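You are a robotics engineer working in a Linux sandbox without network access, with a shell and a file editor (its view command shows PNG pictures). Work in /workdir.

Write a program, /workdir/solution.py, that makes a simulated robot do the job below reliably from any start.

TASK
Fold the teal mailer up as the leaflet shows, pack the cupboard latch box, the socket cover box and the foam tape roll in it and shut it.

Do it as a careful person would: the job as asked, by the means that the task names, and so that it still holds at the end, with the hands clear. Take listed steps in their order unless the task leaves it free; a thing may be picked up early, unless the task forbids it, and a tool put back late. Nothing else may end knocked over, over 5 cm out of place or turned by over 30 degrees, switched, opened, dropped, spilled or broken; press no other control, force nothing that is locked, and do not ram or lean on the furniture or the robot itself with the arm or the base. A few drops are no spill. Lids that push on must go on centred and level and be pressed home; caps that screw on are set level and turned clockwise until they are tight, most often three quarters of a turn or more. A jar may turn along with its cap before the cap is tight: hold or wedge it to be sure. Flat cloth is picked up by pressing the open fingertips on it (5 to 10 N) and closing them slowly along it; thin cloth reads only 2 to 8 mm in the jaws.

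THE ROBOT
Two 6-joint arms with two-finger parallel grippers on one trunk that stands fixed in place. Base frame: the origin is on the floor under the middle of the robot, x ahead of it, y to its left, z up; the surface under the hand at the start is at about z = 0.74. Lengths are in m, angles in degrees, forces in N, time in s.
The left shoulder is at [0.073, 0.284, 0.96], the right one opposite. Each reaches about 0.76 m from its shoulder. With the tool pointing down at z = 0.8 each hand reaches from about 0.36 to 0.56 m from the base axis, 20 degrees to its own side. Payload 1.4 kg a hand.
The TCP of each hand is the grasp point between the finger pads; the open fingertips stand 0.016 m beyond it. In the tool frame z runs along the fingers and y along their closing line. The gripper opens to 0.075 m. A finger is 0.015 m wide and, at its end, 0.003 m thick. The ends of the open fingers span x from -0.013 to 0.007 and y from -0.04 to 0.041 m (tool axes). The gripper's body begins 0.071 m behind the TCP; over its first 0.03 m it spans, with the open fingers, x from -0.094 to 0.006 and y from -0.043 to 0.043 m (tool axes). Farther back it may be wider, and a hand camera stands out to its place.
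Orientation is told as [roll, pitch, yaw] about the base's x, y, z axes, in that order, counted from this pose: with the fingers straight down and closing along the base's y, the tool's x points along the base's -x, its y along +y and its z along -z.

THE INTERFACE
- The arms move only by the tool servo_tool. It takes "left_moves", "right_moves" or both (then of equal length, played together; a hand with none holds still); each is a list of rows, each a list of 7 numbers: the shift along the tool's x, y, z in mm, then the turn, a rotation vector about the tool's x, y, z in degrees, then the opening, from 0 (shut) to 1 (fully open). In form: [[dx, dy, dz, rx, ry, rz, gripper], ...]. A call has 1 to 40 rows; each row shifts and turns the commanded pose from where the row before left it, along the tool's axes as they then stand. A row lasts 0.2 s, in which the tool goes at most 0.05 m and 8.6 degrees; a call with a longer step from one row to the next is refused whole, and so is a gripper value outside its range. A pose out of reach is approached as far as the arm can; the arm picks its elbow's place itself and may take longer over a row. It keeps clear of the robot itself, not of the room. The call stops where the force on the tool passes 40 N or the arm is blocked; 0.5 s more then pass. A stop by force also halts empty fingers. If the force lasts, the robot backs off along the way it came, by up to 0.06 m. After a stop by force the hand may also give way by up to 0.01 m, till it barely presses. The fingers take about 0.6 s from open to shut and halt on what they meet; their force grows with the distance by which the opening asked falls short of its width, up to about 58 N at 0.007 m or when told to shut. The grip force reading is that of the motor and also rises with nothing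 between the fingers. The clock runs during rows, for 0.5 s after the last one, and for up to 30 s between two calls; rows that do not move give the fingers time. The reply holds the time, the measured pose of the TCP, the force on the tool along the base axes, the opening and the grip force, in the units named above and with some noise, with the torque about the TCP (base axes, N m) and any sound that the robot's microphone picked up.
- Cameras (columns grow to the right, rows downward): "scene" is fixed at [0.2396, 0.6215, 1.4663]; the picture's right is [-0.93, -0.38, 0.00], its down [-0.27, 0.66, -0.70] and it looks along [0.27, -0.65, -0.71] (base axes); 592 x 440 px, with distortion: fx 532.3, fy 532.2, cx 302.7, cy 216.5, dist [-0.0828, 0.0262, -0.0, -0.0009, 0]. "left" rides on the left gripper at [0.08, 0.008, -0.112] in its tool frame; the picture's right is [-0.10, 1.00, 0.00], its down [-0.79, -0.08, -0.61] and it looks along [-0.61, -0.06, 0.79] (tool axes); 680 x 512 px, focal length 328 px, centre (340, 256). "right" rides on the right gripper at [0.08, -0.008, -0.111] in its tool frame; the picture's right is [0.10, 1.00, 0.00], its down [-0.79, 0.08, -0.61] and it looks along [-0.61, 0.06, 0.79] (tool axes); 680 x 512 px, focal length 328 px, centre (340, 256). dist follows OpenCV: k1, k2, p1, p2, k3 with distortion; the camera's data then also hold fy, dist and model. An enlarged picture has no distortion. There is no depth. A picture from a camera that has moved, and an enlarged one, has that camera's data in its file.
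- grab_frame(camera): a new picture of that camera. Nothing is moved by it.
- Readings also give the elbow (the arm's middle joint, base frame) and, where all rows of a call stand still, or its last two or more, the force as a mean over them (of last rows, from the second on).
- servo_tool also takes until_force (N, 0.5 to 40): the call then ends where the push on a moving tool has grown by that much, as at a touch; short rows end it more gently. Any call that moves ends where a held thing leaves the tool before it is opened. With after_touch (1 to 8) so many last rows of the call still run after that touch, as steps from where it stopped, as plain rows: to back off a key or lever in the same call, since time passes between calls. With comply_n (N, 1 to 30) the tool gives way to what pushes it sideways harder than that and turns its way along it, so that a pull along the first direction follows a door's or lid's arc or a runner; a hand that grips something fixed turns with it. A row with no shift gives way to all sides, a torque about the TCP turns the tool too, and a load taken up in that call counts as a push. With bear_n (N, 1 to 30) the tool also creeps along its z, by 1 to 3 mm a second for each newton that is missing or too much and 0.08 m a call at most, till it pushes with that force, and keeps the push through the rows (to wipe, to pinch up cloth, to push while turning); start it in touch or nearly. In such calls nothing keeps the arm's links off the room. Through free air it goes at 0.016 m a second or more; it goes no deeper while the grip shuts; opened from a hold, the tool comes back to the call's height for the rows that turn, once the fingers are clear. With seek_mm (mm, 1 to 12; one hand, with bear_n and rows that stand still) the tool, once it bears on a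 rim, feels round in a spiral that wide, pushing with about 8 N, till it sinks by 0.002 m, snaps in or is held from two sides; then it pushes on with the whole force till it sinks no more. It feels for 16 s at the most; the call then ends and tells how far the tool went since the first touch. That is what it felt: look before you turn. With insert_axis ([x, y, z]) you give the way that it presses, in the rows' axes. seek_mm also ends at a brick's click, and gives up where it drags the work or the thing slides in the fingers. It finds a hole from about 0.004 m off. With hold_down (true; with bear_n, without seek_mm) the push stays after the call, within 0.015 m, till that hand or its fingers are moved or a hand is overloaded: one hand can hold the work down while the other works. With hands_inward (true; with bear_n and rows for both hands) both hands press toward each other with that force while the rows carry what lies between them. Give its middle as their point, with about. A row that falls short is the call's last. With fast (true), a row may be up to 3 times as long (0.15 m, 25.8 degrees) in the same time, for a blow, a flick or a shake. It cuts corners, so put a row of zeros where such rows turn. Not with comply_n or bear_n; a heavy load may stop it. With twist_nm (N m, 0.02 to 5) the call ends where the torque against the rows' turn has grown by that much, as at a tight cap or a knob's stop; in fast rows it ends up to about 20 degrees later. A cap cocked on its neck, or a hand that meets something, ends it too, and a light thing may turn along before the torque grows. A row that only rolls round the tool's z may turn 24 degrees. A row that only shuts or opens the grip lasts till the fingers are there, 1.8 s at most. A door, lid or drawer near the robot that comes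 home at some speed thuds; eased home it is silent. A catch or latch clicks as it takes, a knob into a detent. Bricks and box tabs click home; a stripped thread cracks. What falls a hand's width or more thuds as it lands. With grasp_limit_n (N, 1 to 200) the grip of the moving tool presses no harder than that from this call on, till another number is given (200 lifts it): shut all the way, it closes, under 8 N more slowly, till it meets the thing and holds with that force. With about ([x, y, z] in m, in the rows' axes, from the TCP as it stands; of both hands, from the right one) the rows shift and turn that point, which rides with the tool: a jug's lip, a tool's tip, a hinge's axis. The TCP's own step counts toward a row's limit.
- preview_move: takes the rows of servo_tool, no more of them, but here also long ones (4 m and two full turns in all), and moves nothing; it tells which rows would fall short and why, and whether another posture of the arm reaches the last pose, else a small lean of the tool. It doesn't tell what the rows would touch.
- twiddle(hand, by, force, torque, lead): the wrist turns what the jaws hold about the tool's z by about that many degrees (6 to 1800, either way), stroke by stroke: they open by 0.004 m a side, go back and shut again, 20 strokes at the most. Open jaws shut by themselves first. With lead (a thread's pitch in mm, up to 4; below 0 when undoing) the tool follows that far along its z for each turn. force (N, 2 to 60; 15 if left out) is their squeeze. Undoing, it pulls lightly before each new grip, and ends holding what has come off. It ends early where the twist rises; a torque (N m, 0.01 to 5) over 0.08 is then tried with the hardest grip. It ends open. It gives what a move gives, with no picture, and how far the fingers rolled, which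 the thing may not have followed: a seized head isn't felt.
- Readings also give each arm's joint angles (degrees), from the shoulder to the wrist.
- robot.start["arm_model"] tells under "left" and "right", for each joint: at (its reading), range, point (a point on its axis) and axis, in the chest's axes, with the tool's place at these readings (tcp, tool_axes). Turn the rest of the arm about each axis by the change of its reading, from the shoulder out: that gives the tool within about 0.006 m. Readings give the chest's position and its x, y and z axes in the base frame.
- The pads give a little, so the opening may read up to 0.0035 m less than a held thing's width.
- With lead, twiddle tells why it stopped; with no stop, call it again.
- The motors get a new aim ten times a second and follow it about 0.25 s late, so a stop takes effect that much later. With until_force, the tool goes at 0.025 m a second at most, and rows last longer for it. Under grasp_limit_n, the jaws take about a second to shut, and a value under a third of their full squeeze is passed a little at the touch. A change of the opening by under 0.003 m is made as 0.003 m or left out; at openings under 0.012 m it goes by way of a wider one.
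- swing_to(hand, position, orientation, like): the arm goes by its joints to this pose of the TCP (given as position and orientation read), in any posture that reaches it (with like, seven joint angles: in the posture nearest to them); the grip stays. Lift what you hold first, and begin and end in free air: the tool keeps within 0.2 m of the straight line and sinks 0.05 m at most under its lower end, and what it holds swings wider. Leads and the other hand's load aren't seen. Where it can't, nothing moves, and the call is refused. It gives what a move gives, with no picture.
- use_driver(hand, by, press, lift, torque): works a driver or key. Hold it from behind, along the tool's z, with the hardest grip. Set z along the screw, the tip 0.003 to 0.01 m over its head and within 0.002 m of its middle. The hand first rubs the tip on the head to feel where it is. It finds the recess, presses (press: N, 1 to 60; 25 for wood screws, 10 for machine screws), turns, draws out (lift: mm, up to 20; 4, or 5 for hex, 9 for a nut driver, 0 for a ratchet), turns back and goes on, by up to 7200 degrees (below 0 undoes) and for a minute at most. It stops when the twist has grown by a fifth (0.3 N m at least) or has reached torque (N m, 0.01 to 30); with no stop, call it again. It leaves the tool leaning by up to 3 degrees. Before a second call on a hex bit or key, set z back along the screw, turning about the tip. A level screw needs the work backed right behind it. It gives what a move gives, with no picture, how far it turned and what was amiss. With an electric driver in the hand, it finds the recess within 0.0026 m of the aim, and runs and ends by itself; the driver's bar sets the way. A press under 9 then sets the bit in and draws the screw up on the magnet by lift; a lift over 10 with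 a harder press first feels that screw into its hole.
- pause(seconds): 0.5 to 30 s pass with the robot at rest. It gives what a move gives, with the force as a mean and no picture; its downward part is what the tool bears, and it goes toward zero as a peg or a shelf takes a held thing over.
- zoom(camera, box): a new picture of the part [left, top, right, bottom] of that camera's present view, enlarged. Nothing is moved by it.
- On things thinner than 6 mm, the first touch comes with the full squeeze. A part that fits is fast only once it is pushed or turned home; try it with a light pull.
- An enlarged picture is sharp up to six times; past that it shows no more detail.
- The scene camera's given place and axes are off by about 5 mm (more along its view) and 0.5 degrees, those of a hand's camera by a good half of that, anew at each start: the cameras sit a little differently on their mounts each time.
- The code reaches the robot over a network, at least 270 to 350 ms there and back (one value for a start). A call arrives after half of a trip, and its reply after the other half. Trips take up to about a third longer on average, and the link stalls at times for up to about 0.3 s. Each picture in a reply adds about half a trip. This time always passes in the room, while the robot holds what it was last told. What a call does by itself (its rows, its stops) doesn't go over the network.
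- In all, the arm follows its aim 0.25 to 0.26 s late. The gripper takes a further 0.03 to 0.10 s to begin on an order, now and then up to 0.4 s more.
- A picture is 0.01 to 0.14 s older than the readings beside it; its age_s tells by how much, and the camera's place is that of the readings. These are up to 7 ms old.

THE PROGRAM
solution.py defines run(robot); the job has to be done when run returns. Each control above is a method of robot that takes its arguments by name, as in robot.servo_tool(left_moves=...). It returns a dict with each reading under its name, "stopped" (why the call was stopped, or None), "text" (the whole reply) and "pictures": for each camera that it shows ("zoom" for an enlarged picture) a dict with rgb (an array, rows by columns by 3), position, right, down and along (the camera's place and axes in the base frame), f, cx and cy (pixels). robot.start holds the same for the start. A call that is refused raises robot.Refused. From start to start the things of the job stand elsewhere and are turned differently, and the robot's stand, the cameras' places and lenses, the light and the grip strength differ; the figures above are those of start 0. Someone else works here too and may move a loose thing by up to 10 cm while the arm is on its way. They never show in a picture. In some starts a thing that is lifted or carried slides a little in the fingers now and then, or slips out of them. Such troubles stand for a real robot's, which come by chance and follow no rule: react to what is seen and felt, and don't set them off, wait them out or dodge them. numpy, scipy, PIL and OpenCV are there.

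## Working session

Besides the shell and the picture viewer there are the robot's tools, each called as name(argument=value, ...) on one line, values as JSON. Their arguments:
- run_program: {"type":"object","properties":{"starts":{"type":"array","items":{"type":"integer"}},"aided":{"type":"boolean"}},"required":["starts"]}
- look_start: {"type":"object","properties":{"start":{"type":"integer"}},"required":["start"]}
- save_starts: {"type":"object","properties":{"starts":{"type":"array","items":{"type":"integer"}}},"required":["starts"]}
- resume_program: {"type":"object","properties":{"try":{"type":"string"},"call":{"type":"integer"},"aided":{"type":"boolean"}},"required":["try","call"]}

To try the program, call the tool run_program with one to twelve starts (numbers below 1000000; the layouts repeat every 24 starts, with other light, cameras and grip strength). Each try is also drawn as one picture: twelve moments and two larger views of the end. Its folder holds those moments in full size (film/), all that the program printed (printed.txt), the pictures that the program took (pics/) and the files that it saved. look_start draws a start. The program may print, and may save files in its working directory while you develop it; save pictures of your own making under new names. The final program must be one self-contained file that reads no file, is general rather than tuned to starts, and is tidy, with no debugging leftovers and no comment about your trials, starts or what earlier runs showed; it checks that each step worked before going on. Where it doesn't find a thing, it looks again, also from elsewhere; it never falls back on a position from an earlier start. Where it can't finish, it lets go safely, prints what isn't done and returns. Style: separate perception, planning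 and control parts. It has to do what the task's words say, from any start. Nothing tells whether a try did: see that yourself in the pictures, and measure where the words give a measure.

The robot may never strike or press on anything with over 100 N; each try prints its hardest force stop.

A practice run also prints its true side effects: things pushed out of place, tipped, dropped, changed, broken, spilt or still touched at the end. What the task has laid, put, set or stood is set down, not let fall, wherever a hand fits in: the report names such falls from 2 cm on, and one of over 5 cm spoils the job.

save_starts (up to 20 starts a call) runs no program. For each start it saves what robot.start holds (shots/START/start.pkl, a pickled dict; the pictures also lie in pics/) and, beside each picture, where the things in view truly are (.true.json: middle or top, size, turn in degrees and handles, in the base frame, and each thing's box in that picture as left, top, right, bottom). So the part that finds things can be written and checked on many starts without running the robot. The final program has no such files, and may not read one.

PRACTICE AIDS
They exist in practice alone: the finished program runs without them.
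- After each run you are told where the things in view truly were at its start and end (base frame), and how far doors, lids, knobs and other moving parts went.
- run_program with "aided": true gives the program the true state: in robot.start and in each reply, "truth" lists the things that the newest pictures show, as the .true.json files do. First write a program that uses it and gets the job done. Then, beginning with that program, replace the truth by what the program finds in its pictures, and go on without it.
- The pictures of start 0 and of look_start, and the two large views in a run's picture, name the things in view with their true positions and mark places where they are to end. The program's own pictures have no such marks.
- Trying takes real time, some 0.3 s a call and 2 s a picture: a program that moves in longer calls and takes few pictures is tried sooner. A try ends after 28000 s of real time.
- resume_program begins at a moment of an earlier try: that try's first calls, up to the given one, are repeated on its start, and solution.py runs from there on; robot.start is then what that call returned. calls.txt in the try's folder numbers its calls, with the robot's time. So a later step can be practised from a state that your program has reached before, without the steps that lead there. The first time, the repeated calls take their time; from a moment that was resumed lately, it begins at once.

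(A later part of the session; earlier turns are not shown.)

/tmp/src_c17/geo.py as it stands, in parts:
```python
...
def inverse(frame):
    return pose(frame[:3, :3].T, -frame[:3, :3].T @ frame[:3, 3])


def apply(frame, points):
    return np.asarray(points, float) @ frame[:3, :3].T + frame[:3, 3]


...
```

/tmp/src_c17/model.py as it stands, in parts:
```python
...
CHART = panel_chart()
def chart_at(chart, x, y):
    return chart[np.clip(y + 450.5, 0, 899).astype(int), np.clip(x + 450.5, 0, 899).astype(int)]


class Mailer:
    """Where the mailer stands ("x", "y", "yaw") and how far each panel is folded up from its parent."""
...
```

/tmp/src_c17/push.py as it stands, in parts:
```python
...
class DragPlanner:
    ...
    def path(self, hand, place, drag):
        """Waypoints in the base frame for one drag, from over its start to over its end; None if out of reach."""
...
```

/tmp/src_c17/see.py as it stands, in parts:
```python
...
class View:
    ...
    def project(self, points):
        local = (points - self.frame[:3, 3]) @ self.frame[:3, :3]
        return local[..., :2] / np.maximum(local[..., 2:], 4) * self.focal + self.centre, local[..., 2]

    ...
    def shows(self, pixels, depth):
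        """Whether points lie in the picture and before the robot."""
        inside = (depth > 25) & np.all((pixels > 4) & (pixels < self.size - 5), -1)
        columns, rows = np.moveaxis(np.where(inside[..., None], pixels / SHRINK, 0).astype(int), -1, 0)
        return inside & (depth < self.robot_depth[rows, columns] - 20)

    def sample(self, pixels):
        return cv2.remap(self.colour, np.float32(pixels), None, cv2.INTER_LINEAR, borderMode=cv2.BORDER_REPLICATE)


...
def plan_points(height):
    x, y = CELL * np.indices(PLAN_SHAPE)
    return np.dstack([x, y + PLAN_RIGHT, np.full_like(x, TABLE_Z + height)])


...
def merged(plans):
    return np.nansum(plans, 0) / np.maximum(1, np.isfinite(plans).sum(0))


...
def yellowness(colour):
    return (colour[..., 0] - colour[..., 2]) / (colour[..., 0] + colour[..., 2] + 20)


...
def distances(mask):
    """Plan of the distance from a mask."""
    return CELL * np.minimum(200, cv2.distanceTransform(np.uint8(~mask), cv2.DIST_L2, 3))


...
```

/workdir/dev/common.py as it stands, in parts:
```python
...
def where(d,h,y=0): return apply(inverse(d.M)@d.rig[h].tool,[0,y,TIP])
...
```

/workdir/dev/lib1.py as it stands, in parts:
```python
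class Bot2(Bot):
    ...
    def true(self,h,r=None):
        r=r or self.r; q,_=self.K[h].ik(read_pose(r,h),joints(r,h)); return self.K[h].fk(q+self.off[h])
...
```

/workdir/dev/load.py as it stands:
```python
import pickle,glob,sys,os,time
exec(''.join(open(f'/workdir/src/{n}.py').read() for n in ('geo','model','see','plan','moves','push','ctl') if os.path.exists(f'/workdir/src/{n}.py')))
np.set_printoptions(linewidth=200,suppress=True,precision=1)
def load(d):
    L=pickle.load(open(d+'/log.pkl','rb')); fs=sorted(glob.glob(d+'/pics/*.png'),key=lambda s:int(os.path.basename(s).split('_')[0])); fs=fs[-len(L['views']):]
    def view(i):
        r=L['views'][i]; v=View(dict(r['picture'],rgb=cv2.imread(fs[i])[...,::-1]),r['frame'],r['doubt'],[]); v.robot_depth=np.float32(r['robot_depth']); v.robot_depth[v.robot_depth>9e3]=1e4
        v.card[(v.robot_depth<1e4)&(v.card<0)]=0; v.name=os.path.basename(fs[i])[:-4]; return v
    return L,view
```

run_program(starts=[159,155,157,163,1023,1024,1031,1047], aided=true)

```text
start 159: the program ran to its end; ended at 132 s after 90 calls; force stops 0; side effects: none; picture: runs/084_start159/film.png
truly, at the start (base frame, m): teal mailer middle [0.385, 0.077, 0.741], turned -90.0 degrees; cupboard latch box middle [0.397, 0.43, 0.749], turned -92.0 degrees; teal mailer inside top [0.389, 0.077, 0.743], turned -90.0 degrees; socket cover box middle [0.492, -0.209, 0.748], turned 85.0 degrees; foam tape roll middle [0.298, -0.207, 0.748], turned 57.0 degrees; teal mailer right front ear middle [0.297, -0.037, 0.741], turned to -0.0 degrees (shut 90.0, open 0.0); teal mailer right wall top middle [0.386, -0.093, 0.741], turned to 0.0 degrees (shut 90.0, open 0.0); teal mailer right inner wall middle [0.386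, -0.132, 0.741], turned to 0.0 degrees (shut 90.0, open 0.0); teal mailer right outer wall middle [0.386, -0.053, 0.741], turned to -0.0 degrees (shut 90.0, open 0.0); teal mailer left front ear middle [0.296, 0.191, 0.741], turned to -0.0 degrees (shut 90.0, open 0.0); teal mailer right back ear middle [0.475, -0.037, 0.741], turned to 0.0 degrees (shut 90.0, open 0.0); teal mailer left outer wall middle [0.385, 0.207, 0.741], turned to -0.0 degrees (shut 90.0, open 0.0); teal mailer left wall top middle [0.385, 0.247, 0.741], turned to 0.0 degrees (shut 90.0, open 0.0); teal mailer front wall middle [0.295, 0.077, 0.741], turned to -0.0 degrees (shut 90.0, open 0.0); teal mailer left inner wall middle [0.385, 0.286, 0.741], turned to 0.0 degrees (shut 90.0, open 0.0); teal mailer left back ear middle [0.474, 0.191, 0.741], turned to 0.0 degrees (shut 90.0, open 0.0)
truly, at the end (base frame, m): teal mailer middle [0.385, 0.077, 0.741], turned -90.0 degrees; cupboard latch box middle [0.397, 0.43, 0.749], turned -92.0 degrees; socket cover box middle [0.492, -0.209, 0.748], turned 85.0 degrees; foam tape roll middle [0.298, -0.207, 0.748], turned 57.0 degrees; teal mailer left inner wall middle [0.385, 0.286, 0.741], turned to 0.0 degrees (shut 90.0, open 0.0); teal mailer left wall top middle [0.385, 0.247, 0.741], turned to 0.0 degrees (shut 90.0, open 0.0); teal mailer left outer wall middle [0.385, 0.207, 0.741], turned to -0.0 degrees (shut 90.0, open 0.0); teal mailer left front ear middle [0.296, 0.191, 0.741], turned to -0.0 degrees (shut 90.0, open 0.0); teal mailer left back ear middle [0.474, 0.191, 0.741], turned to 0.0 degrees (shut 90.0, open 0.0); teal mailer right inner wall middle [0.386, -0.132, 0.741], turned to 0.0 degrees (shut 90.0, open 0.0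); teal mailer left lid wing middle [0.564, 0.187, 0.741], turned to 0.0 degrees (shut 90.0, open 0.0); teal mailer front wall middle [0.295, 0.077, 0.741], turned to -0.0 degrees (shut 90.0, open 0.0); teal mailer right outer wall middle [0.386, -0.053, 0.741], turned to -0.0 degrees (shut 90.0, open 0.0); teal mailer back wall middle [0.476, 0.077, 0.741], turned to -0.0 degrees (shut 90.0, open 0.0); teal mailer right front ear middle [0.297, -0.037, 0.741], turned to -0.0 degrees (shut 90.0, open 0.0); teal mailer lid middle [0.565, 0.078, 0.741], turned to -0.0 degrees (shut 90.0, open 0.0)
truly, parts that move: teal mailer right front ear turns from 90 (shut) to 0 (open) degrees: -0 at the start, -0 to -0 on the way, -0 at the end; teal mailer right wall top turns from 90 (shut) to 0 (open) degrees: 0 at the start, 0 to 0 on the way, 0 at the end; teal mailer right inner wall turns from 90 (shut) to 0 (open) degrees: 0 at the start, 0 to 0 on the way, 0 at the end; teal mailer right outer wall turns from 90 (shut) to 0 (open) degrees: -0 at the start, -0 to -0 on the way, -0 at the end; teal mailer left front ear turns from 90 (shut) to 0 (open) degrees: -0 at the start, -0 to -0 on the way, -0 at the end; teal mailer right back ear turns from 90 (shut) to 0 (open) degrees: 0 at the start, 0 to 0 on the way, 0 at the end; teal mailer left outer wall turns from 90 (shut) to 0 (open) degrees: -0 at the start, -0 to -0 on the way, -0 at the end; teal mailer left wall top turns from 90 (shut) to 0 (open) degrees: 0 at the start, 0 to 0 on the way, 0 at the end
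132 DONE
table 228.0 -552.0 648.0

start 155: the program ran to its end; ended at 136 s after 97 calls; force stops 0; side effects: none; picture: runs/084_start155/film.png
truly, at the start (base frame, m): teal mailer middle [0.332, -0.097, 0.741], turned -94.0 degrees; cupboard latch box middle [0.489, 0.179, 0.749], turned -131.0 degrees; teal mailer inside top [0.336, -0.098, 0.743], turned -94.0 degrees; socket cover box middle [0.398, -0.442, 0.748], turned 116.0 degrees; foam tape roll middle [0.598, -0.276, 0.748], turned 161.0 degrees; teal mailer left front ear middle [0.251, 0.022, 0.741], turned to -0.0 degrees (shut 90.0, open 0.0); teal mailer right wall top middle [0.321, -0.267, 0.741], turned to 0.0 degrees (shut 90.0, open 0.0); teal mailer right outer wall middle [0.323, -0.227, 0.741], turned to -0.0 degrees (shut 90.0, open 0.0); teal mailer right inner wall middle [0.318, -0.306, 0.741], turned to 0.0 degrees (shut 90.0, open 0.0); teal mailer left outer wall middle [0.341, 0.032, 0.741], turned to -0.0 degrees (shut 90.0, open 0.0); teal mailer left wall top middle [0.343, 0.072, 0.741], turned to 0.0 degrees (shut 90.0, open 0.0); teal mailer right front ear middle [0.236, -0.205, 0.741], turned to -0.0 degrees (shut 90.0, open 0.0); teal mailer front wall middle [0.242, -0.091, 0.741], turned to -0.0 degrees (shut 90.0, open 0.0); teal mailer left inner wall middle [0.346, 0.111, 0.741], turned to 0.0 degrees (shut 90.0, open 0.0); teal mailer right back ear middle [0.413, -0.217, 0.741], turned to 0.0 degrees (shut 90.0, open 0.0); teal mailer left back ear middle [0.429, 0.01, 0.741], turned to 0.0 degrees (shut 90.0, open 0.0)
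truly, at the end (base frame, m): teal mailer middle [0.332, -0.097, 0.741], turned -94.0 degrees; cupboard latch box middle [0.489, 0.179, 0.749], turned -131.0 degrees; socket cover box middle [0.398, -0.442, 0.748], turned 116.0 degrees; foam tape roll middle [0.598, -0.276, 0.748], turned 161.0 degrees; teal mailer right inner wall middle [0.318, -0.306, 0.741], turned to 0.0 degrees (shut 90.0, open 0.0); teal mailer right wall top middle [0.321, -0.267, 0.741], turned to 0.0 degrees (shut 90.0, open 0.0); teal mailer right outer wall middle [0.323, -0.227, 0.741], turned to -0.0 degrees (shut 90.0, open 0.0); teal mailer right back ear middle [0.413, -0.217, 0.741], turned to 0.0 degrees (shut 90.0, open 0.0); teal mailer right front ear middle [0.236, -0.205, 0.741], turned to -0.0 degrees (shut 90.0, open 0.0); teal mailer right lid wing middle [0.503, -0.218, 0.741], turned to 0.0 degrees (shut 90.0, open 0.0); teal mailer left inner wall middle [0.346, 0.111, 0.741], turned to 0.0 degrees (shut 90.0, open 0.0); teal mailer back wall middle [0.423, -0.103, 0.741], turned to -0.0 degrees (shut 90.0, open 0.0); teal mailer left wall top middle [0.343, 0.072, 0.741], turned to 0.0 degrees (shut 90.0, open 0.0); teal mailer lid middle [0.511, -0.109, 0.741], turned to -0.0 degrees (shut 90.0, open 0.0); teal mailer left outer wall middle [0.341, 0.032, 0.741], turned to -0.0 degrees (shut 90.0, open 0.0); teal mailer left front ear middle [0.251, 0.022, 0.741], turned to -0.0 degrees (shut 90.0, open 0.0)
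truly, parts that move: teal mailer left front ear turns from 90 (shut) to 0 (open) degrees: -0 at the start, -0 to -0 on the way, -0 at the end; teal mailer right wall top turns from 90 (shut) to 0 (open) degrees: 0 at the start, 0 to 0 on the way, 0 at the end; teal mailer right outer wall turns from 90 (shut) to 0 (open) degrees: -0 at the start, -0 to -0 on the way, -0 at the end; teal mailer right inner wall turns from 90 (shut) to 0 (open) degrees: 0 at the start, 0 to 0 on the way, 0 at the end; teal mailer left outer wall turns from 90 (shut) to 0 (open) degrees: -0 at the start, -0 to -0 on the way, -0 at the end; teal mailer left wall top turns from 90 (shut) to 0 (open) degrees: 0 at the start, 0 to 0 on the way, 0 at the end; teal mailer right front ear turns from 90 (shut) to 0 (open) degrees: -0 at the start, -0 to -0 on the way, -0 at the end; teal mailer front wall turns from 90 (shut) to 0 (open) degrees: -0 at the start, -0 to -0 on the way, -0 at the end
136 DONE
table 253.6 -560.0 596.0

start 157: the program ran to its end; ended at 160 s after 112 calls; force stops 0; side effects: none; picture: runs/084_start157/film.png
truly, at the start (base frame, m): teal mailer middle [0.295, -0.092, 0.741], turned -68.0 degrees; cupboard latch box middle [0.534, 0.312, 0.749], turned -70.0 degrees; teal mailer inside top [0.298, -0.091, 0.743], turned -68.0 degrees; socket cover box middle [0.541, -0.24, 0.748], turned 52.0 degrees; foam tape roll middle [0.257, -0.365, 0.748], turned 143.0 degrees; teal mailer left outer wall middle [0.246, 0.028, 0.741], turned to -0.0 degrees (shut 90.0, open 0.0); teal mailer right outer wall middle [0.343, -0.213, 0.741], turned to -0.0 degrees (shut 90.0, open 0.0); teal mailer right wall top middle [0.358, -0.25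, 0.741], turned to 0.0 degrees (shut 90.0, open 0.0); teal mailer left back ear middle [0.334, 0.047, 0.741], turned to 0.0 degrees (shut 90.0, open 0.0); teal mailer left wall top middle [0.231, 0.065, 0.741], turned to 0.0 degrees (shut 90.0, open 0.0); teal mailer right front ear middle [0.255, -0.231, 0.741], turned to -0.0 degrees (shut 90.0, open 0.0); teal mailer right inner wall middle [0.373, -0.286, 0.741], turned to 0.0 degrees (shut 90.0, open 0.0); teal mailer left inner wall middle [0.216, 0.101, 0.741], turned to 0.0 degrees (shut 90.0, open 0.0); teal mailer right back ear middle [0.42, -0.165, 0.741], turned to 0.0 degrees (shut 90.0, open 0.0); teal mailer left front ear middle [0.169, -0.02, 0.741], turned to -0.0 degrees (shut 90.0, open 0.0); teal mailer back wall middle [0.379, -0.058, 0.741], turned to -0.0 degrees (shut 90.0, open 0.0)
truly, at the end (base frame, m): teal mailer middle [0.295, -0.092, 0.741], turned -68.0 degrees; cupboard latch box middle [0.534, 0.312, 0.749], turned -70.0 degrees; teal mailer inside top [0.298, -0.091, 0.743], turned -68.0 degrees; socket cover box middle [0.541, -0.24, 0.748], turned 52.0 degrees; foam tape roll middle [0.257, -0.365, 0.748], turned 143.0 degrees; teal mailer right inner wall middle [0.373, -0.286, 0.741], turned to 0.0 degrees (shut 90.0, open 0.0); teal mailer right wall top middle [0.358, -0.25, 0.741], turned to 0.0 degrees (shut 90.0, open 0.0); teal mailer right outer wall middle [0.343, -0.213, 0.741], turned to -0.0 degrees (shut 90.0, open 0.0); teal mailer right front ear middle [0.255, -0.231, 0.741], turned to -0.0 degrees (shut 90.0, open 0.0); teal mailer right back ear middle [0.42, -0.165, 0.741], turned to 0.0 degrees (shut 90.0, open 0.0); teal mailer left lid wing middle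 [0.419, 0.076, 0.741], turned to 0.0 degrees (shut 90.0, open 0.0); teal mailer front wall middle [0.211, -0.126, 0.741], turned to -0.0 degrees (shut 90.0, open 0.0); teal mailer left back ear middle [0.334, 0.047, 0.741], turned to 0.0 degrees (shut 90.0, open 0.0); teal mailer left inner wall middle [0.216, 0.101, 0.741], turned to 0.0 degrees (shut 90.0, open 0.0); teal mailer right lid wing middle [0.501, -0.126, 0.741], turned to 0.0 degrees (shut 90.0, open 0.0); teal mailer left wall top middle [0.231, 0.065, 0.741], turned to 0.0 degrees (shut 90.0, open 0.0)
truly, parts that move: teal mailer left outer wall turns from 90 (shut) to 0 (open) degrees: -0 at the start, -0 to -0 on the way, -0 at the end; teal mailer right outer wall turns from 90 (shut) to 0 (open) degrees: -0 at the start, -0 to -0 on the way, -0 at the end; teal mailer right wall top turns from 90 (shut) to 0 (open) degrees: 0 at the start, 0 to 0 on the way, 0 at the end; teal mailer left back ear turns from 90 (shut) to 0 (open) degrees: 0 at the start, 0 to 0 on the way, 0 at the end; teal mailer left wall top turns from 90 (shut) to 0 (open) degrees: 0 at the start, 0 to 0 on the way, 0 at the end; teal mailer right front ear turns from 90 (shut) to 0 (open) degrees: -0 at the start, -0 to -0 on the way, -0 at the end; teal mailer right inner wall turns from 90 (shut) to 0 (open) degrees: 0 at the start, 0 to 0 on the way, 0 at the end; teal mailer left inner wall turns from 90 (shut) to 0 (open) degrees: 0 at the start, 0 to 0 on the way, 0 at the end
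159 DONE
table 180.0 -608.0 552.0

start 163: the program ran to its end; ended at 141 s after 97 calls; force stops 0; side effects: none; picture: runs/084_start163/film.png
truly, at the start (base frame, m): teal mailer middle [0.366, -0.061, 0.741], turned -89.0 degrees; cupboard latch box middle [0.443, 0.407, 0.749], turned 26.0 degrees; teal mailer inside top [0.37, -0.061, 0.743], turned -89.0 degrees; socket cover box middle [0.634, -0.245, 0.748], turned -51.0 degrees; foam tape roll middle [0.496, -0.354, 0.748], turned -69.0 degrees; teal mailer left outer wall middle [0.364, 0.069, 0.741], turned to -0.0 degrees (shut 90.0, open 0.0); teal mailer left wall top middle [0.363, 0.109, 0.741], turned to 0.0 degrees (shut 90.0, open 0.0); teal mailer left front ear middle [0.275, 0.051, 0.741], turned to -0.0 degrees (shut 90.0, open 0.0); teal mailer left inner wall middle [0.363, 0.148, 0.741], turned to 0.0 degrees (shut 90.0, open 0.0); teal mailer left back ear middle [0.453, 0.054, 0.741], turned to 0.0 degrees (shut 90.0, open 0.0); teal mailer right front ear middle [0.279, -0.177, 0.741], turned to -0.0 degrees (shut 90.0, open 0.0); teal mailer front wall middle [0.276, -0.063, 0.741], turned to -0.0 degrees (shut 90.0, open 0.0); teal mailer right outer wall middle [0.368, -0.191, 0.741], turned to -0.0 degrees (shut 90.0, open 0.0); teal mailer right wall top middle [0.369, -0.231, 0.741], turned to 0.0 degrees (shut 90.0, open 0.0); teal mailer right inner wall middle [0.37, -0.27, 0.741], turned to 0.0 degrees (shut 90.0, open 0.0); teal mailer back wall middle [0.457, -0.06, 0.741], turned to -0.0 degrees (shut 90.0, open 0.0)
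truly, at the end (base frame, m): teal mailer middle [0.366, -0.061, 0.741], turned -89.0 degrees; cupboard latch box middle [0.443, 0.407, 0.749], turned 26.0 degrees; teal mailer inside top [0.37, -0.061, 0.743], turned -89.0 degrees; socket cover box middle [0.634, -0.245, 0.748], turned -51.0 degrees; foam tape roll middle [0.496, -0.354, 0.748], turned -69.0 degrees; teal mailer right inner wall middle [0.37, -0.27, 0.741], turned to 0.0 degrees (shut 90.0, open 0.0); teal mailer right wall top middle [0.369, -0.231, 0.741], turned to 0.0 degrees (shut 90.0, open 0.0); teal mailer right outer wall middle [0.368, -0.191, 0.741], turned to -0.0 degrees (shut 90.0, open 0.0); teal mailer right front ear middle [0.279, -0.177, 0.741], turned to -0.0 degrees (shut 90.0, open 0.0); teal mailer left inner wall middle [0.363, 0.148, 0.741], turned to 0.0 degrees (shut 90.0, open 0.0); teal mailer right back ear middle [0.457, -0.173, 0.741], turned to 0.0 degrees (shut 90.0, open 0.0); teal mailer left wall top middle [0.363, 0.109, 0.741], turned to 0.0 degrees (shut 90.0, open 0.0); teal mailer right lid wing middle [0.547, -0.167, 0.741], turned to 0.0 degrees (shut 90.0, open 0.0); teal mailer left outer wall middle [0.364, 0.069, 0.741], turned to -0.0 degrees (shut 90.0, open 0.0); teal mailer front wall middle [0.276, -0.063, 0.741], turned to -0.0 degrees (shut 90.0, open 0.0); teal mailer left front ear middle [0.275, 0.051, 0.741], turned to -0.0 degrees (shut 90.0, open 0.0)
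truly, parts that move: teal mailer left outer wall turns from 90 (shut) to 0 (open) degrees: -0 at the start, -0 to -0 on the way, -0 at the end; teal mailer left wall top turns from 90 (shut) to 0 (open) degrees: 0 at the start, 0 to 0 on the way, 0 at the end; teal mailer left front ear turns from 90 (shut) to 0 (open) degrees: -0 at the start, -0 to -0 on the way, -0 at the end; teal mailer left inner wall turns from 90 (shut) to 0 (open) degrees: 0 at the start, 0 to 0 on the way, 0 at the end; teal mailer left back ear turns from 90 (shut) to 0 (open) degrees: 0 at the start, 0 to 0 on the way, 0 at the end; teal mailer right front ear turns from 90 (shut) to 0 (open) degrees: -0 at the start, -0 to -0 on the way, -0 at the end; teal mailer front wall turns from 90 (shut) to 0 (open) degrees: -0 at the start, -0 to -0 on the way, -0 at the end; teal mailer right outer wall turns from 90 (shut) to 0 (open) degrees: -0 at the start, -0 to -0 on the way, -0 at the end
140 DONE
table 228.0 -700.0 600.0

start 1023: the program ran to its end; ended at 138 s after 90 calls; force stops 0; side effects: none; picture: runs/084_start1023/film.png
truly, at the start (base frame, m): teal mailer middle [0.385, 0.077, 0.741], turned -90.0 degrees; cupboard latch box middle [0.397, 0.43, 0.749], turned -92.0 degrees; teal mailer inside top [0.389, 0.077, 0.743], turned -90.0 degrees; socket cover box middle [0.492, -0.209, 0.748], turned 85.0 degrees; foam tape roll middle [0.298, -0.207, 0.748], turned 57.0 degrees; teal mailer right front ear middle [0.297, -0.037, 0.741], turned to -0.0 degrees (shut 90.0, open 0.0); teal mailer left front ear middle [0.296, 0.191, 0.741], turned to -0.0 degrees (shut 90.0, open 0.0); teal mailer front wall middle [0.295, 0.077, 0.741], turned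 to -0.0 degrees (shut 90.0, open 0.0); teal mailer right outer wall middle [0.386, -0.053, 0.741], turned to -0.0 degrees (shut 90.0, open 0.0); teal mailer right wall top middle [0.386, -0.093, 0.741], turned to 0.0 degrees (shut 90.0, open 0.0); teal mailer left outer wall middle [0.385, 0.207, 0.741], turned to -0.0 degrees (shut 90.0, open 0.0); teal mailer right inner wall middle [0.386, -0.132, 0.741], turned to 0.0 degrees (shut 90.0, open 0.0); teal mailer left wall top middle [0.385, 0.247, 0.741], turned to 0.0 degrees (shut 90.0, open 0.0); teal mailer left inner wall middle [0.385, 0.286, 0.741], turned to 0.0 degrees (shut 90.0, open 0.0); teal mailer left back ear middle [0.474, 0.191, 0.741], turned to 0.0 degrees (shut 90.0, open 0.0); teal mailer back wall middle [0.476, 0.077, 0.741], turned to -0.0 degrees (shut 90.0, open 0.0)
truly, at the end (base frame, m): teal mailer middle [0.385, 0.077, 0.741], turned -90.0 degrees; cupboard latch box middle [0.397, 0.43, 0.749], turned -92.0 degrees; socket cover box middle [0.492, -0.209, 0.748], turned 85.0 degrees; foam tape roll middle [0.298, -0.207, 0.748], turned 57.0 degrees; teal mailer left inner wall middle [0.385, 0.286, 0.741], turned to 0.0 degrees (shut 90.0, open 0.0); teal mailer left wall top middle [0.385, 0.247, 0.741], turned to 0.0 degrees (shut 90.0, open 0.0); teal mailer left outer wall middle [0.385, 0.207, 0.741], turned to -0.0 degrees (shut 90.0, open 0.0); teal mailer left front ear middle [0.296, 0.191, 0.741], turned to -0.0 degrees (shut 90.0, open 0.0); teal mailer left back ear middle [0.474, 0.191, 0.741], turned to 0.0 degrees (shut 90.0, open 0.0); teal mailer right inner wall middle [0.386, -0.132, 0.741], turned to 0.0 degrees (shut 90.0, open 0.0); teal mailer left lid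 wing middle [0.564, 0.187, 0.741], turned to 0.0 degrees (shut 90.0, open 0.0); teal mailer front wall middle [0.295, 0.077, 0.741], turned to -0.0 degrees (shut 90.0, open 0.0); teal mailer right outer wall middle [0.386, -0.053, 0.741], turned to -0.0 degrees (shut 90.0, open 0.0); teal mailer back wall middle [0.476, 0.077, 0.741], turned to -0.0 degrees (shut 90.0, open 0.0); teal mailer right front ear middle [0.297, -0.037, 0.741], turned to -0.0 degrees (shut 90.0, open 0.0); teal mailer right back ear middle [0.475, -0.037, 0.741], turned to 0.0 degrees (shut 90.0, open 0.0)
truly, parts that move: teal mailer right front ear turns from 90 (shut) to 0 (open) degrees: -0 at the start, -0 to -0 on the way, -0 at the end; teal mailer left front ear turns from 90 (shut) to 0 (open) degrees: -0 at the start, -0 to -0 on the way, -0 at the end; teal mailer front wall turns from 90 (shut) to 0 (open) degrees: -0 at the start, -0 to -0 on the way, -0 at the end; teal mailer right outer wall turns from 90 (shut) to 0 (open) degrees: -0 at the start, -0 to -0 on the way, -0 at the end; teal mailer right wall top turns from 90 (shut) to 0 (open) degrees: 0 at the start, 0 to 0 on the way, 0 at the end; teal mailer left outer wall turns from 90 (shut) to 0 (open) degrees: -0 at the start, -0 to -0 on the way, -0 at the end; teal mailer right inner wall turns from 90 (shut) to 0 (open) degrees: 0 at the start, 0 to 0 on the way, 0 at the end; teal mailer left wall top turns from 90 (shut) to 0 (open) degrees: 0 at the start, 0 to 0 on the way, 0 at the end
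138 DONE
table 236.0 -492.0 648.0

start 1024: the program ran to its end; ended at 133 s after 91 calls; force stops 0; side effects: none; picture: runs/084_start1024/film.png
truly, at the start (base frame, m): teal mailer middle [0.389, 0.067, 0.741], turned -105.0 degrees; cupboard latch box middle [0.292, 0.468, 0.749], turned -136.0 degrees; teal mailer inside top [0.393, 0.066, 0.743], turned -105.0 degrees; socket cover box middle [0.429, -0.329, 0.748], turned -26.0 degrees; foam tape roll middle [0.421, -0.164, 0.748], turned 29.0 degrees; teal mailer front wall middle [0.302, 0.091, 0.741], turned to -0.0 degrees (shut 90.0, open 0.0); teal mailer left front ear middle [0.334, 0.2, 0.741], turned to -0.0 degrees (shut 90.0, open 0.0); teal mailer left outer wall middle [0.424, 0.192, 0.741], turned to -0.0 degrees (shut 90.0, open 0.0); teal mailer left wall top middle [0.434, 0.231, 0.741], turned to 0.0 degrees (shut 90.0, open 0.0); teal mailer right front ear middle [0.273, -0.019, 0.741], turned to -0.0 degrees (shut 90.0, open 0.0); teal mailer left inner wall middle [0.445, 0.268, 0.741], turned to 0.0 degrees (shut 90.0, open 0.0); teal mailer back wall middle [0.476, 0.043, 0.741], turned to -0.0 degrees (shut 90.0, open 0.0); teal mailer left back ear middle [0.505, 0.153, 0.741], turned to 0.0 degrees (shut 90.0, open 0.0); teal mailer right outer wall middle [0.354, -0.058, 0.741], turned to -0.0 degrees (shut 90.0, open 0.0); teal mailer right wall top middle [0.344, -0.097, 0.741], turned to 0.0 degrees (shut 90.0, open 0.0); teal mailer right back ear middle [0.445, -0.067, 0.741], turned to 0.0 degrees (shut 90.0, open 0.0)
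truly, at the end (base frame, m): teal mailer middle [0.389, 0.067, 0.741], turned -105.0 degrees; cupboard latch box middle [0.292, 0.468, 0.749], turned -136.0 degrees; teal mailer inside top [0.393, 0.066, 0.743], turned -105.0 degrees; socket cover box middle [0.429, -0.329, 0.748], turned -26.0 degrees; foam tape roll middle [0.421, -0.164, 0.748], turned 29.0 degrees; teal mailer left inner wall middle [0.445, 0.268, 0.741], turned to 0.0 degrees (shut 90.0, open 0.0); teal mailer left wall top middle [0.434, 0.231, 0.741], turned to 0.0 degrees (shut 90.0, open 0.0); teal mailer left front ear middle [0.334, 0.2, 0.741], turned to -0.0 degrees (shut 90.0, open 0.0); teal mailer left outer wall middle [0.424, 0.192, 0.741], turned to -0.0 degrees (shut 90.0, open 0.0); teal mailer right inner wall middle [0.333, -0.135, 0.741], turned to 0.0 degrees (shut 90.0, open 0.0); teal mailer right wall top middle [0.344, -0.097, 0.741], turned to 0.0 degrees (shut 90.0, open 0.0); teal mailer left back ear middle [0.505, 0.153, 0.741], turned to 0.0 degrees (shut 90.0, open 0.0); teal mailer front wall middle [0.302, 0.091, 0.741], turned to -0.0 degrees (shut 90.0, open 0.0); teal mailer right outer wall middle [0.354, -0.058, 0.741], turned to -0.0 degrees (shut 90.0, open 0.0); teal mailer right back ear middle [0.445, -0.067, 0.741], turned to 0.0 degrees (shut 90.0, open 0.0); teal mailer right lid wing middle [0.532, -0.086, 0.741], turned to 0.0 degrees (shut 90.0, open 0.0)
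truly, parts that move: teal mailer front wall turns from 90 (shut) to 0 (open) degrees: -0 at the start, -0 to -0 on the way, -0 at the end; teal mailer left front ear turns from 90 (shut) to 0 (open) degrees: -0 at the start, -0 to -0 on the way, -0 at the end; teal mailer left outer wall turns from 90 (shut) to 0 (open) degrees: -0 at the start, -0 to -0 on the way, -0 at the end; teal mailer left wall top turns from 90 (shut) to 0 (open) degrees: 0 at the start, 0 to 0 on the way, 0 at the end; teal mailer right front ear turns from 90 (shut) to 0 (open) degrees: -0 at the start, -0 to -0 on the way, -0 at the end; teal mailer left inner wall turns from 90 (shut) to 0 (open) degrees: 0 at the start, 0 to 0 on the way, 0 at the end; teal mailer back wall turns from 90 (shut) to 0 (open) degrees: -0 at the start, -0 to -0 on the way, -0 at the end; teal mailer left back ear turns from 90 (shut) to 0 (open) degrees: 0 at the start, 0 to 0 on the way, 0 at the end
133 DONE
table 180.0 -508.0 644.0

start 1031: the program ran to its end; ended at 138 s after 97 calls; force stops 0; side effects: none; picture: runs/084_start1031/film.png
truly, at the start (base frame, m): teal mailer middle [0.397, -0.02, 0.741], turned -88.0 degrees; cupboard latch box middle [0.389, 0.371, 0.749], turned -125.0 degrees; teal mailer inside top [0.401, -0.02, 0.743], turned -88.0 degrees; socket cover box middle [0.255, -0.246, 0.748], turned 110.0 degrees; foam tape roll middle [0.523, -0.362, 0.748], turned 160.0 degrees; teal mailer left front ear middle [0.305, 0.091, 0.741], turned to -0.0 degrees (shut 90.0, open 0.0); teal mailer right outer wall middle [0.402, -0.15, 0.741], turned to -0.0 degrees (shut 90.0, open 0.0); teal mailer right wall top middle [0.403, -0.19, 0.741],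 turned to 0.0 degrees (shut 90.0, open 0.0); teal mailer right front ear middle [0.312, -0.137, 0.741], turned to -0.0 degrees (shut 90.0, open 0.0); teal mailer right inner wall middle [0.404, -0.229, 0.741], turned to 0.0 degrees (shut 90.0, open 0.0); teal mailer left outer wall middle [0.393, 0.109, 0.741], turned to -0.0 degrees (shut 90.0, open 0.0); teal mailer left wall top middle [0.392, 0.149, 0.741], turned to 0.0 degrees (shut 90.0, open 0.0); teal mailer front wall middle [0.307, -0.023, 0.741], turned to 0.0 degrees (shut 90.0, open 0.0); teal mailer left inner wall middle [0.391, 0.188, 0.741], turned to 0.0 degrees (shut 90.0, open 0.0); teal mailer right back ear middle [0.49, -0.132, 0.741], turned to 0.0 degrees (shut 90.0, open 0.0); teal mailer left back ear middle [0.483, 0.096, 0.741], turned to 0.0 degrees (shut 90.0, open 0.0)
truly, at the end (base frame, m): teal mailer middle [0.397, -0.02, 0.741], turned -88.0 degrees; cupboard latch box middle [0.389, 0.371, 0.749], turned -125.0 degrees; socket cover box middle [0.255, -0.246, 0.748], turned 110.0 degrees; foam tape roll middle [0.523, -0.362, 0.748], turned 160.0 degrees; teal mailer right inner wall middle [0.404, -0.229, 0.741], turned to 0.0 degrees (shut 90.0, open 0.0); teal mailer left inner wall middle [0.391, 0.188, 0.741], turned to 0.0 degrees (shut 90.0, open 0.0); teal mailer right wall top middle [0.403, -0.19, 0.741], turned to 0.0 degrees (shut 90.0, open 0.0); teal mailer left wall top middle [0.392, 0.149, 0.741], turned to 0.0 degrees (shut 90.0, open 0.0); teal mailer right outer wall middle [0.402, -0.15, 0.741], turned to -0.0 degrees (shut 90.0, open 0.0); teal mailer right front ear middle [0.312, -0.137, 0.741], turned to -0.0 degrees (shut 90.0, open 0.0); teal mailer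 left outer wall middle [0.393, 0.109, 0.741], turned to -0.0 degrees (shut 90.0, open 0.0); teal mailer left front ear middle [0.305, 0.091, 0.741], turned to -0.0 degrees (shut 90.0, open 0.0); teal mailer right back ear middle [0.49, -0.132, 0.741], turned to 0.0 degrees (shut 90.0, open 0.0); teal mailer left back ear middle [0.483, 0.096, 0.741], turned to 0.0 degrees (shut 90.0, open 0.0); teal mailer right lid wing middle [0.58, -0.124, 0.741], turned to 0.0 degrees (shut 90.0, open 0.0); teal mailer left lid wing middle [0.573, 0.094, 0.741], turned to 0.0 degrees (shut 90.0, open 0.0)
truly, parts that move: teal mailer left front ear turns from 90 (shut) to 0 (open) degrees: -0 at the start, -0 to -0 on the way, -0 at the end; teal mailer right outer wall turns from 90 (shut) to 0 (open) degrees: -0 at the start, -0 to -0 on the way, -0 at the end; teal mailer right wall top turns from 90 (shut) to 0 (open) degrees: 0 at the start, 0 to 0 on the way, 0 at the end; teal mailer right front ear turns from 90 (shut) to 0 (open) degrees: -0 at the start, -0 to -0 on the way, -0 at the end; teal mailer right inner wall turns from 90 (shut) to 0 (open) degrees: 0 at the start, 0 to 0 on the way, 0 at the end; teal mailer left outer wall turns from 90 (shut) to 0 (open) degrees: -0 at the start, -0 to -0 on the way, -0 at the end; teal mailer left wall top turns from 90 (shut) to 0 (open) degrees: 0 at the start, 0 to 0 on the way, 0 at the end; teal mailer front wall turns from 90 (shut) to 0 (open) degrees: 0 at the start, 0 to 0 on the way, 0 at the end
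138 DONE
table 180.0 -508.0 652.0

start 1047: the program ran to its end; ended at 143 s after 97 calls; force stops 0; side effects: none; picture: runs/084_start1047/film.png
truly, at the start (base frame, m): teal mailer middle [0.385, 0.077, 0.741], turned -90.0 degrees; cupboard latch box middle [0.397, 0.43, 0.749], turned -92.0 degrees; teal mailer inside top [0.389, 0.077, 0.743], turned -90.0 degrees; socket cover box middle [0.492, -0.209, 0.748], turned 85.0 degrees; foam tape roll middle [0.298, -0.207, 0.748], turned 57.0 degrees; teal mailer right front ear middle [0.297, -0.037, 0.741], turned to -0.0 degrees (shut 90.0, open 0.0); teal mailer right wall top middle [0.386, -0.093, 0.741], turned to 0.0 degrees (shut 90.0, open 0.0); teal mailer right inner wall middle [0.386, -0.132, 0.741], turned to 0.0 degrees (shut 90.0, open 0.0); teal mailer right outer wall middle [0.386, -0.053, 0.741], turned to -0.0 degrees (shut 90.0, open 0.0); teal mailer right back ear middle [0.475, -0.037, 0.741], turned to 0.0 degrees (shut 90.0, open 0.0); teal mailer front wall middle [0.295, 0.077, 0.741], turned to -0.0 degrees (shut 90.0, open 0.0); teal mailer left front ear middle [0.296, 0.191, 0.741], turned to -0.0 degrees (shut 90.0, open 0.0); teal mailer left outer wall middle [0.385, 0.207, 0.741], turned to -0.0 degrees (shut 90.0, open 0.0); teal mailer left wall top middle [0.385, 0.247, 0.741], turned to 0.0 degrees (shut 90.0, open 0.0); teal mailer back wall middle [0.476, 0.077, 0.741], turned to -0.0 degrees (shut 90.0, open 0.0); teal mailer left inner wall middle [0.385, 0.286, 0.741], turned to 0.0 degrees (shut 90.0, open 0.0)
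truly, at the end (base frame, m): teal mailer middle [0.385, 0.077, 0.741], turned -90.0 degrees; cupboard latch box middle [0.397, 0.43, 0.749], turned -92.0 degrees; teal mailer inside top [0.389, 0.077, 0.743], turned -90.0 degrees; socket cover box middle [0.492, -0.209, 0.748], turned 85.0 degrees; foam tape roll middle [0.298, -0.207, 0.748], turned 57.0 degrees; teal mailer left inner wall middle [0.385, 0.286, 0.741], turned to 0.0 degrees (shut 90.0, open 0.0); teal mailer left wall top middle [0.385, 0.247, 0.741], turned to 0.0 degrees (shut 90.0, open 0.0); teal mailer left outer wall middle [0.385, 0.207, 0.741], turned to -0.0 degrees (shut 90.0, open 0.0); teal mailer left front ear middle [0.296, 0.191, 0.741], turned to -0.0 degrees (shut 90.0, open 0.0); teal mailer left back ear middle [0.474, 0.191, 0.741], turned to 0.0 degrees (shut 90.0, open 0.0); teal mailer right inner wall middle [0.386, -0.132, 0.741], turned to 0.0 degrees (shut 90.0, open 0.0); teal mailer left lid wing middle [0.564, 0.187, 0.741], turned to 0.0 degrees (shut 90.0, open 0.0); teal mailer front wall middle [0.295, 0.077, 0.741], turned to -0.0 degrees (shut 90.0, open 0.0); teal mailer right outer wall middle [0.386, -0.053, 0.741], turned to -0.0 degrees (shut 90.0, open 0.0); teal mailer back wall middle [0.476, 0.077, 0.741], turned to -0.0 degrees (shut 90.0, open 0.0); teal mailer right front ear middle [0.297, -0.037, 0.741], turned to -0.0 degrees (shut 90.0, open 0.0)
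truly, parts that move: teal mailer right front ear turns from 90 (shut) to 0 (open) degrees: -0 at the start, -0 to -0 on the way, -0 at the end; teal mailer right wall top turns from 90 (shut) to 0 (open) degrees: 0 at the start, 0 to 0 on the way, 0 at the end; teal mailer right inner wall turns from 90 (shut) to 0 (open) degrees: 0 at the start, 0 to 0 on the way, 0 at the end; teal mailer right outer wall turns from 90 (shut) to 0 (open) degrees: -0 at the start, -0 to -0 on the way, -0 at the end; teal mailer right back ear turns from 90 (shut) to 0 (open) degrees: 0 at the start, 0 to 0 on the way, 0 at the end; teal mailer front wall turns from 90 (shut) to 0 (open) degrees: -0 at the start, -0 to -0 on the way, -0 at the end; teal mailer left front ear turns from 90 (shut) to 0 (open) degrees: -0 at the start, -0 to -0 on the way, -0 at the end; teal mailer left outer wall turns from 90 (shut) to 0 (open) degrees: -0 at the start, -0 to -0 on the way, -0 at the end
142 DONE
table 232.0 -504.0 648.0
```

```bash
cd /workdir; cat > /tmp/tb6.py <<'E'
exec(open('/workdir/dev/load.py').read())
import json,re
P=pickle.load(open('/tmp/plans.pkl','rb')); P={k:v for k,v in P.items() if v['cal']}
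for d in sorted(glob.glob(f'/workdir/runs/{sys.argv[1]}_*')):
    st=int(d.split('start')[-1]); L,view=load(d); n=len(L['views'])
    fs=sorted(glob.glob(d+'/pics/*.png'),key=lambda s:int(os.path.basename(s).split('_')[0]))[-n:]; names=[os.path.basename(f).split('_')[1][:-4] for f in fs]
    i=[i for i in range(10,min(45,n)) if names[i:i+7]==['scene']+['left']*3+['right']*3][0]
    t=json.load(open(f'/workdir/shots/{st%24}/pics/000_scene.true.json')); t={x['name']:x for x in (t if isinstance(t,list) else t['things'])}['teal mailer']
    pl=[];ok=[]
    for k in range(i,i+7):
        v=view(k); px,de=v.project(plan_points(0)); pl.append(np.uint8(v.sample(px)+.5)); ok.append(v.shows(px,de))
    P[st]=dict(rgb=np.array(pl),ok=np.array(ok),cal=True,blank=[t['centre'][0]*1000,t['centre'][1]*1000,t['yaw']+90],run=int(sys.argv[1]))
pickle.dump(P,open('/tmp/plans.pkl','wb')); print(len(P))
E
python3 /tmp/tb6.py 084
cat > /tmp/tb7.py <<'E'
exec(open('/workdir/dev/load.py').read())
import warnings; warnings.simplefilter('ignore')
P=pickle.load(open('/tmp/plans.pkl','rb'))
x,y,_=np.moveaxis(plan_points(0),-1,0)
rows=[]
for st in (159,163,155,133,1023):
    e=P[st]; blank=Mailer(e['blank']); c=np.float32(e['rgb'])
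    on_blank = apply(inverse(blank.place), plan_points(0)); from_card = distances(chart_at(CHART, on_blank[..., 0], on_blank[..., 1]) >= 0)
    ring=(15 < from_card) & (from_card < 70)
    plans=np.where(e['ok'],yellowness(c),np.nan); usual=np.array([np.nanpercentile(np.r_[plan[ring],.25],60) for plan in plans]); print(st,(usual*100).round(),[int(np.isfinite(p[ring]).sum()) for p in plans])
    u=np.clip(usual,.12,.45); w=merged(np.clip(plans/u[:,None,None],0,1.1))*230
    rows.append(np.hstack([(c[k]*e['ok'][k][...,None])[::-1,::-1,::-1] for k in (0,4,5,6)]+[np.dstack([w]*3)[::-1,::-1]]))
cv2.imwrite('dev/a.png',np.uint8(np.clip(np.vstack(rows),0,255)))
E
python3 /tmp/tb7.py
```

```text
73
159 [27. 28. 28. 26. 28. 27. 27.] [5107, 2273, 4041, 1333, 2272, 3211, 1668]
163 [14. 23. 22. 22. 23. 22. 22.] [2271, 2244, 4089, 1762, 2360, 3920, 1548]
155 [21. 24. 23. 24. 26. 25. 25.] [3172, 1858, 4108, 1352, 2167, 3256, 1450]
133 [31. 26. 25. 25. 24. 24. 24.] [3284, 1463, 3616, 1248, 1965, 2585, 1584]
1023 [25. 24. 23. 22. 33. 32. 32.] [4961, 2237, 4029, 1461, 2277, 3508, 1481]
```

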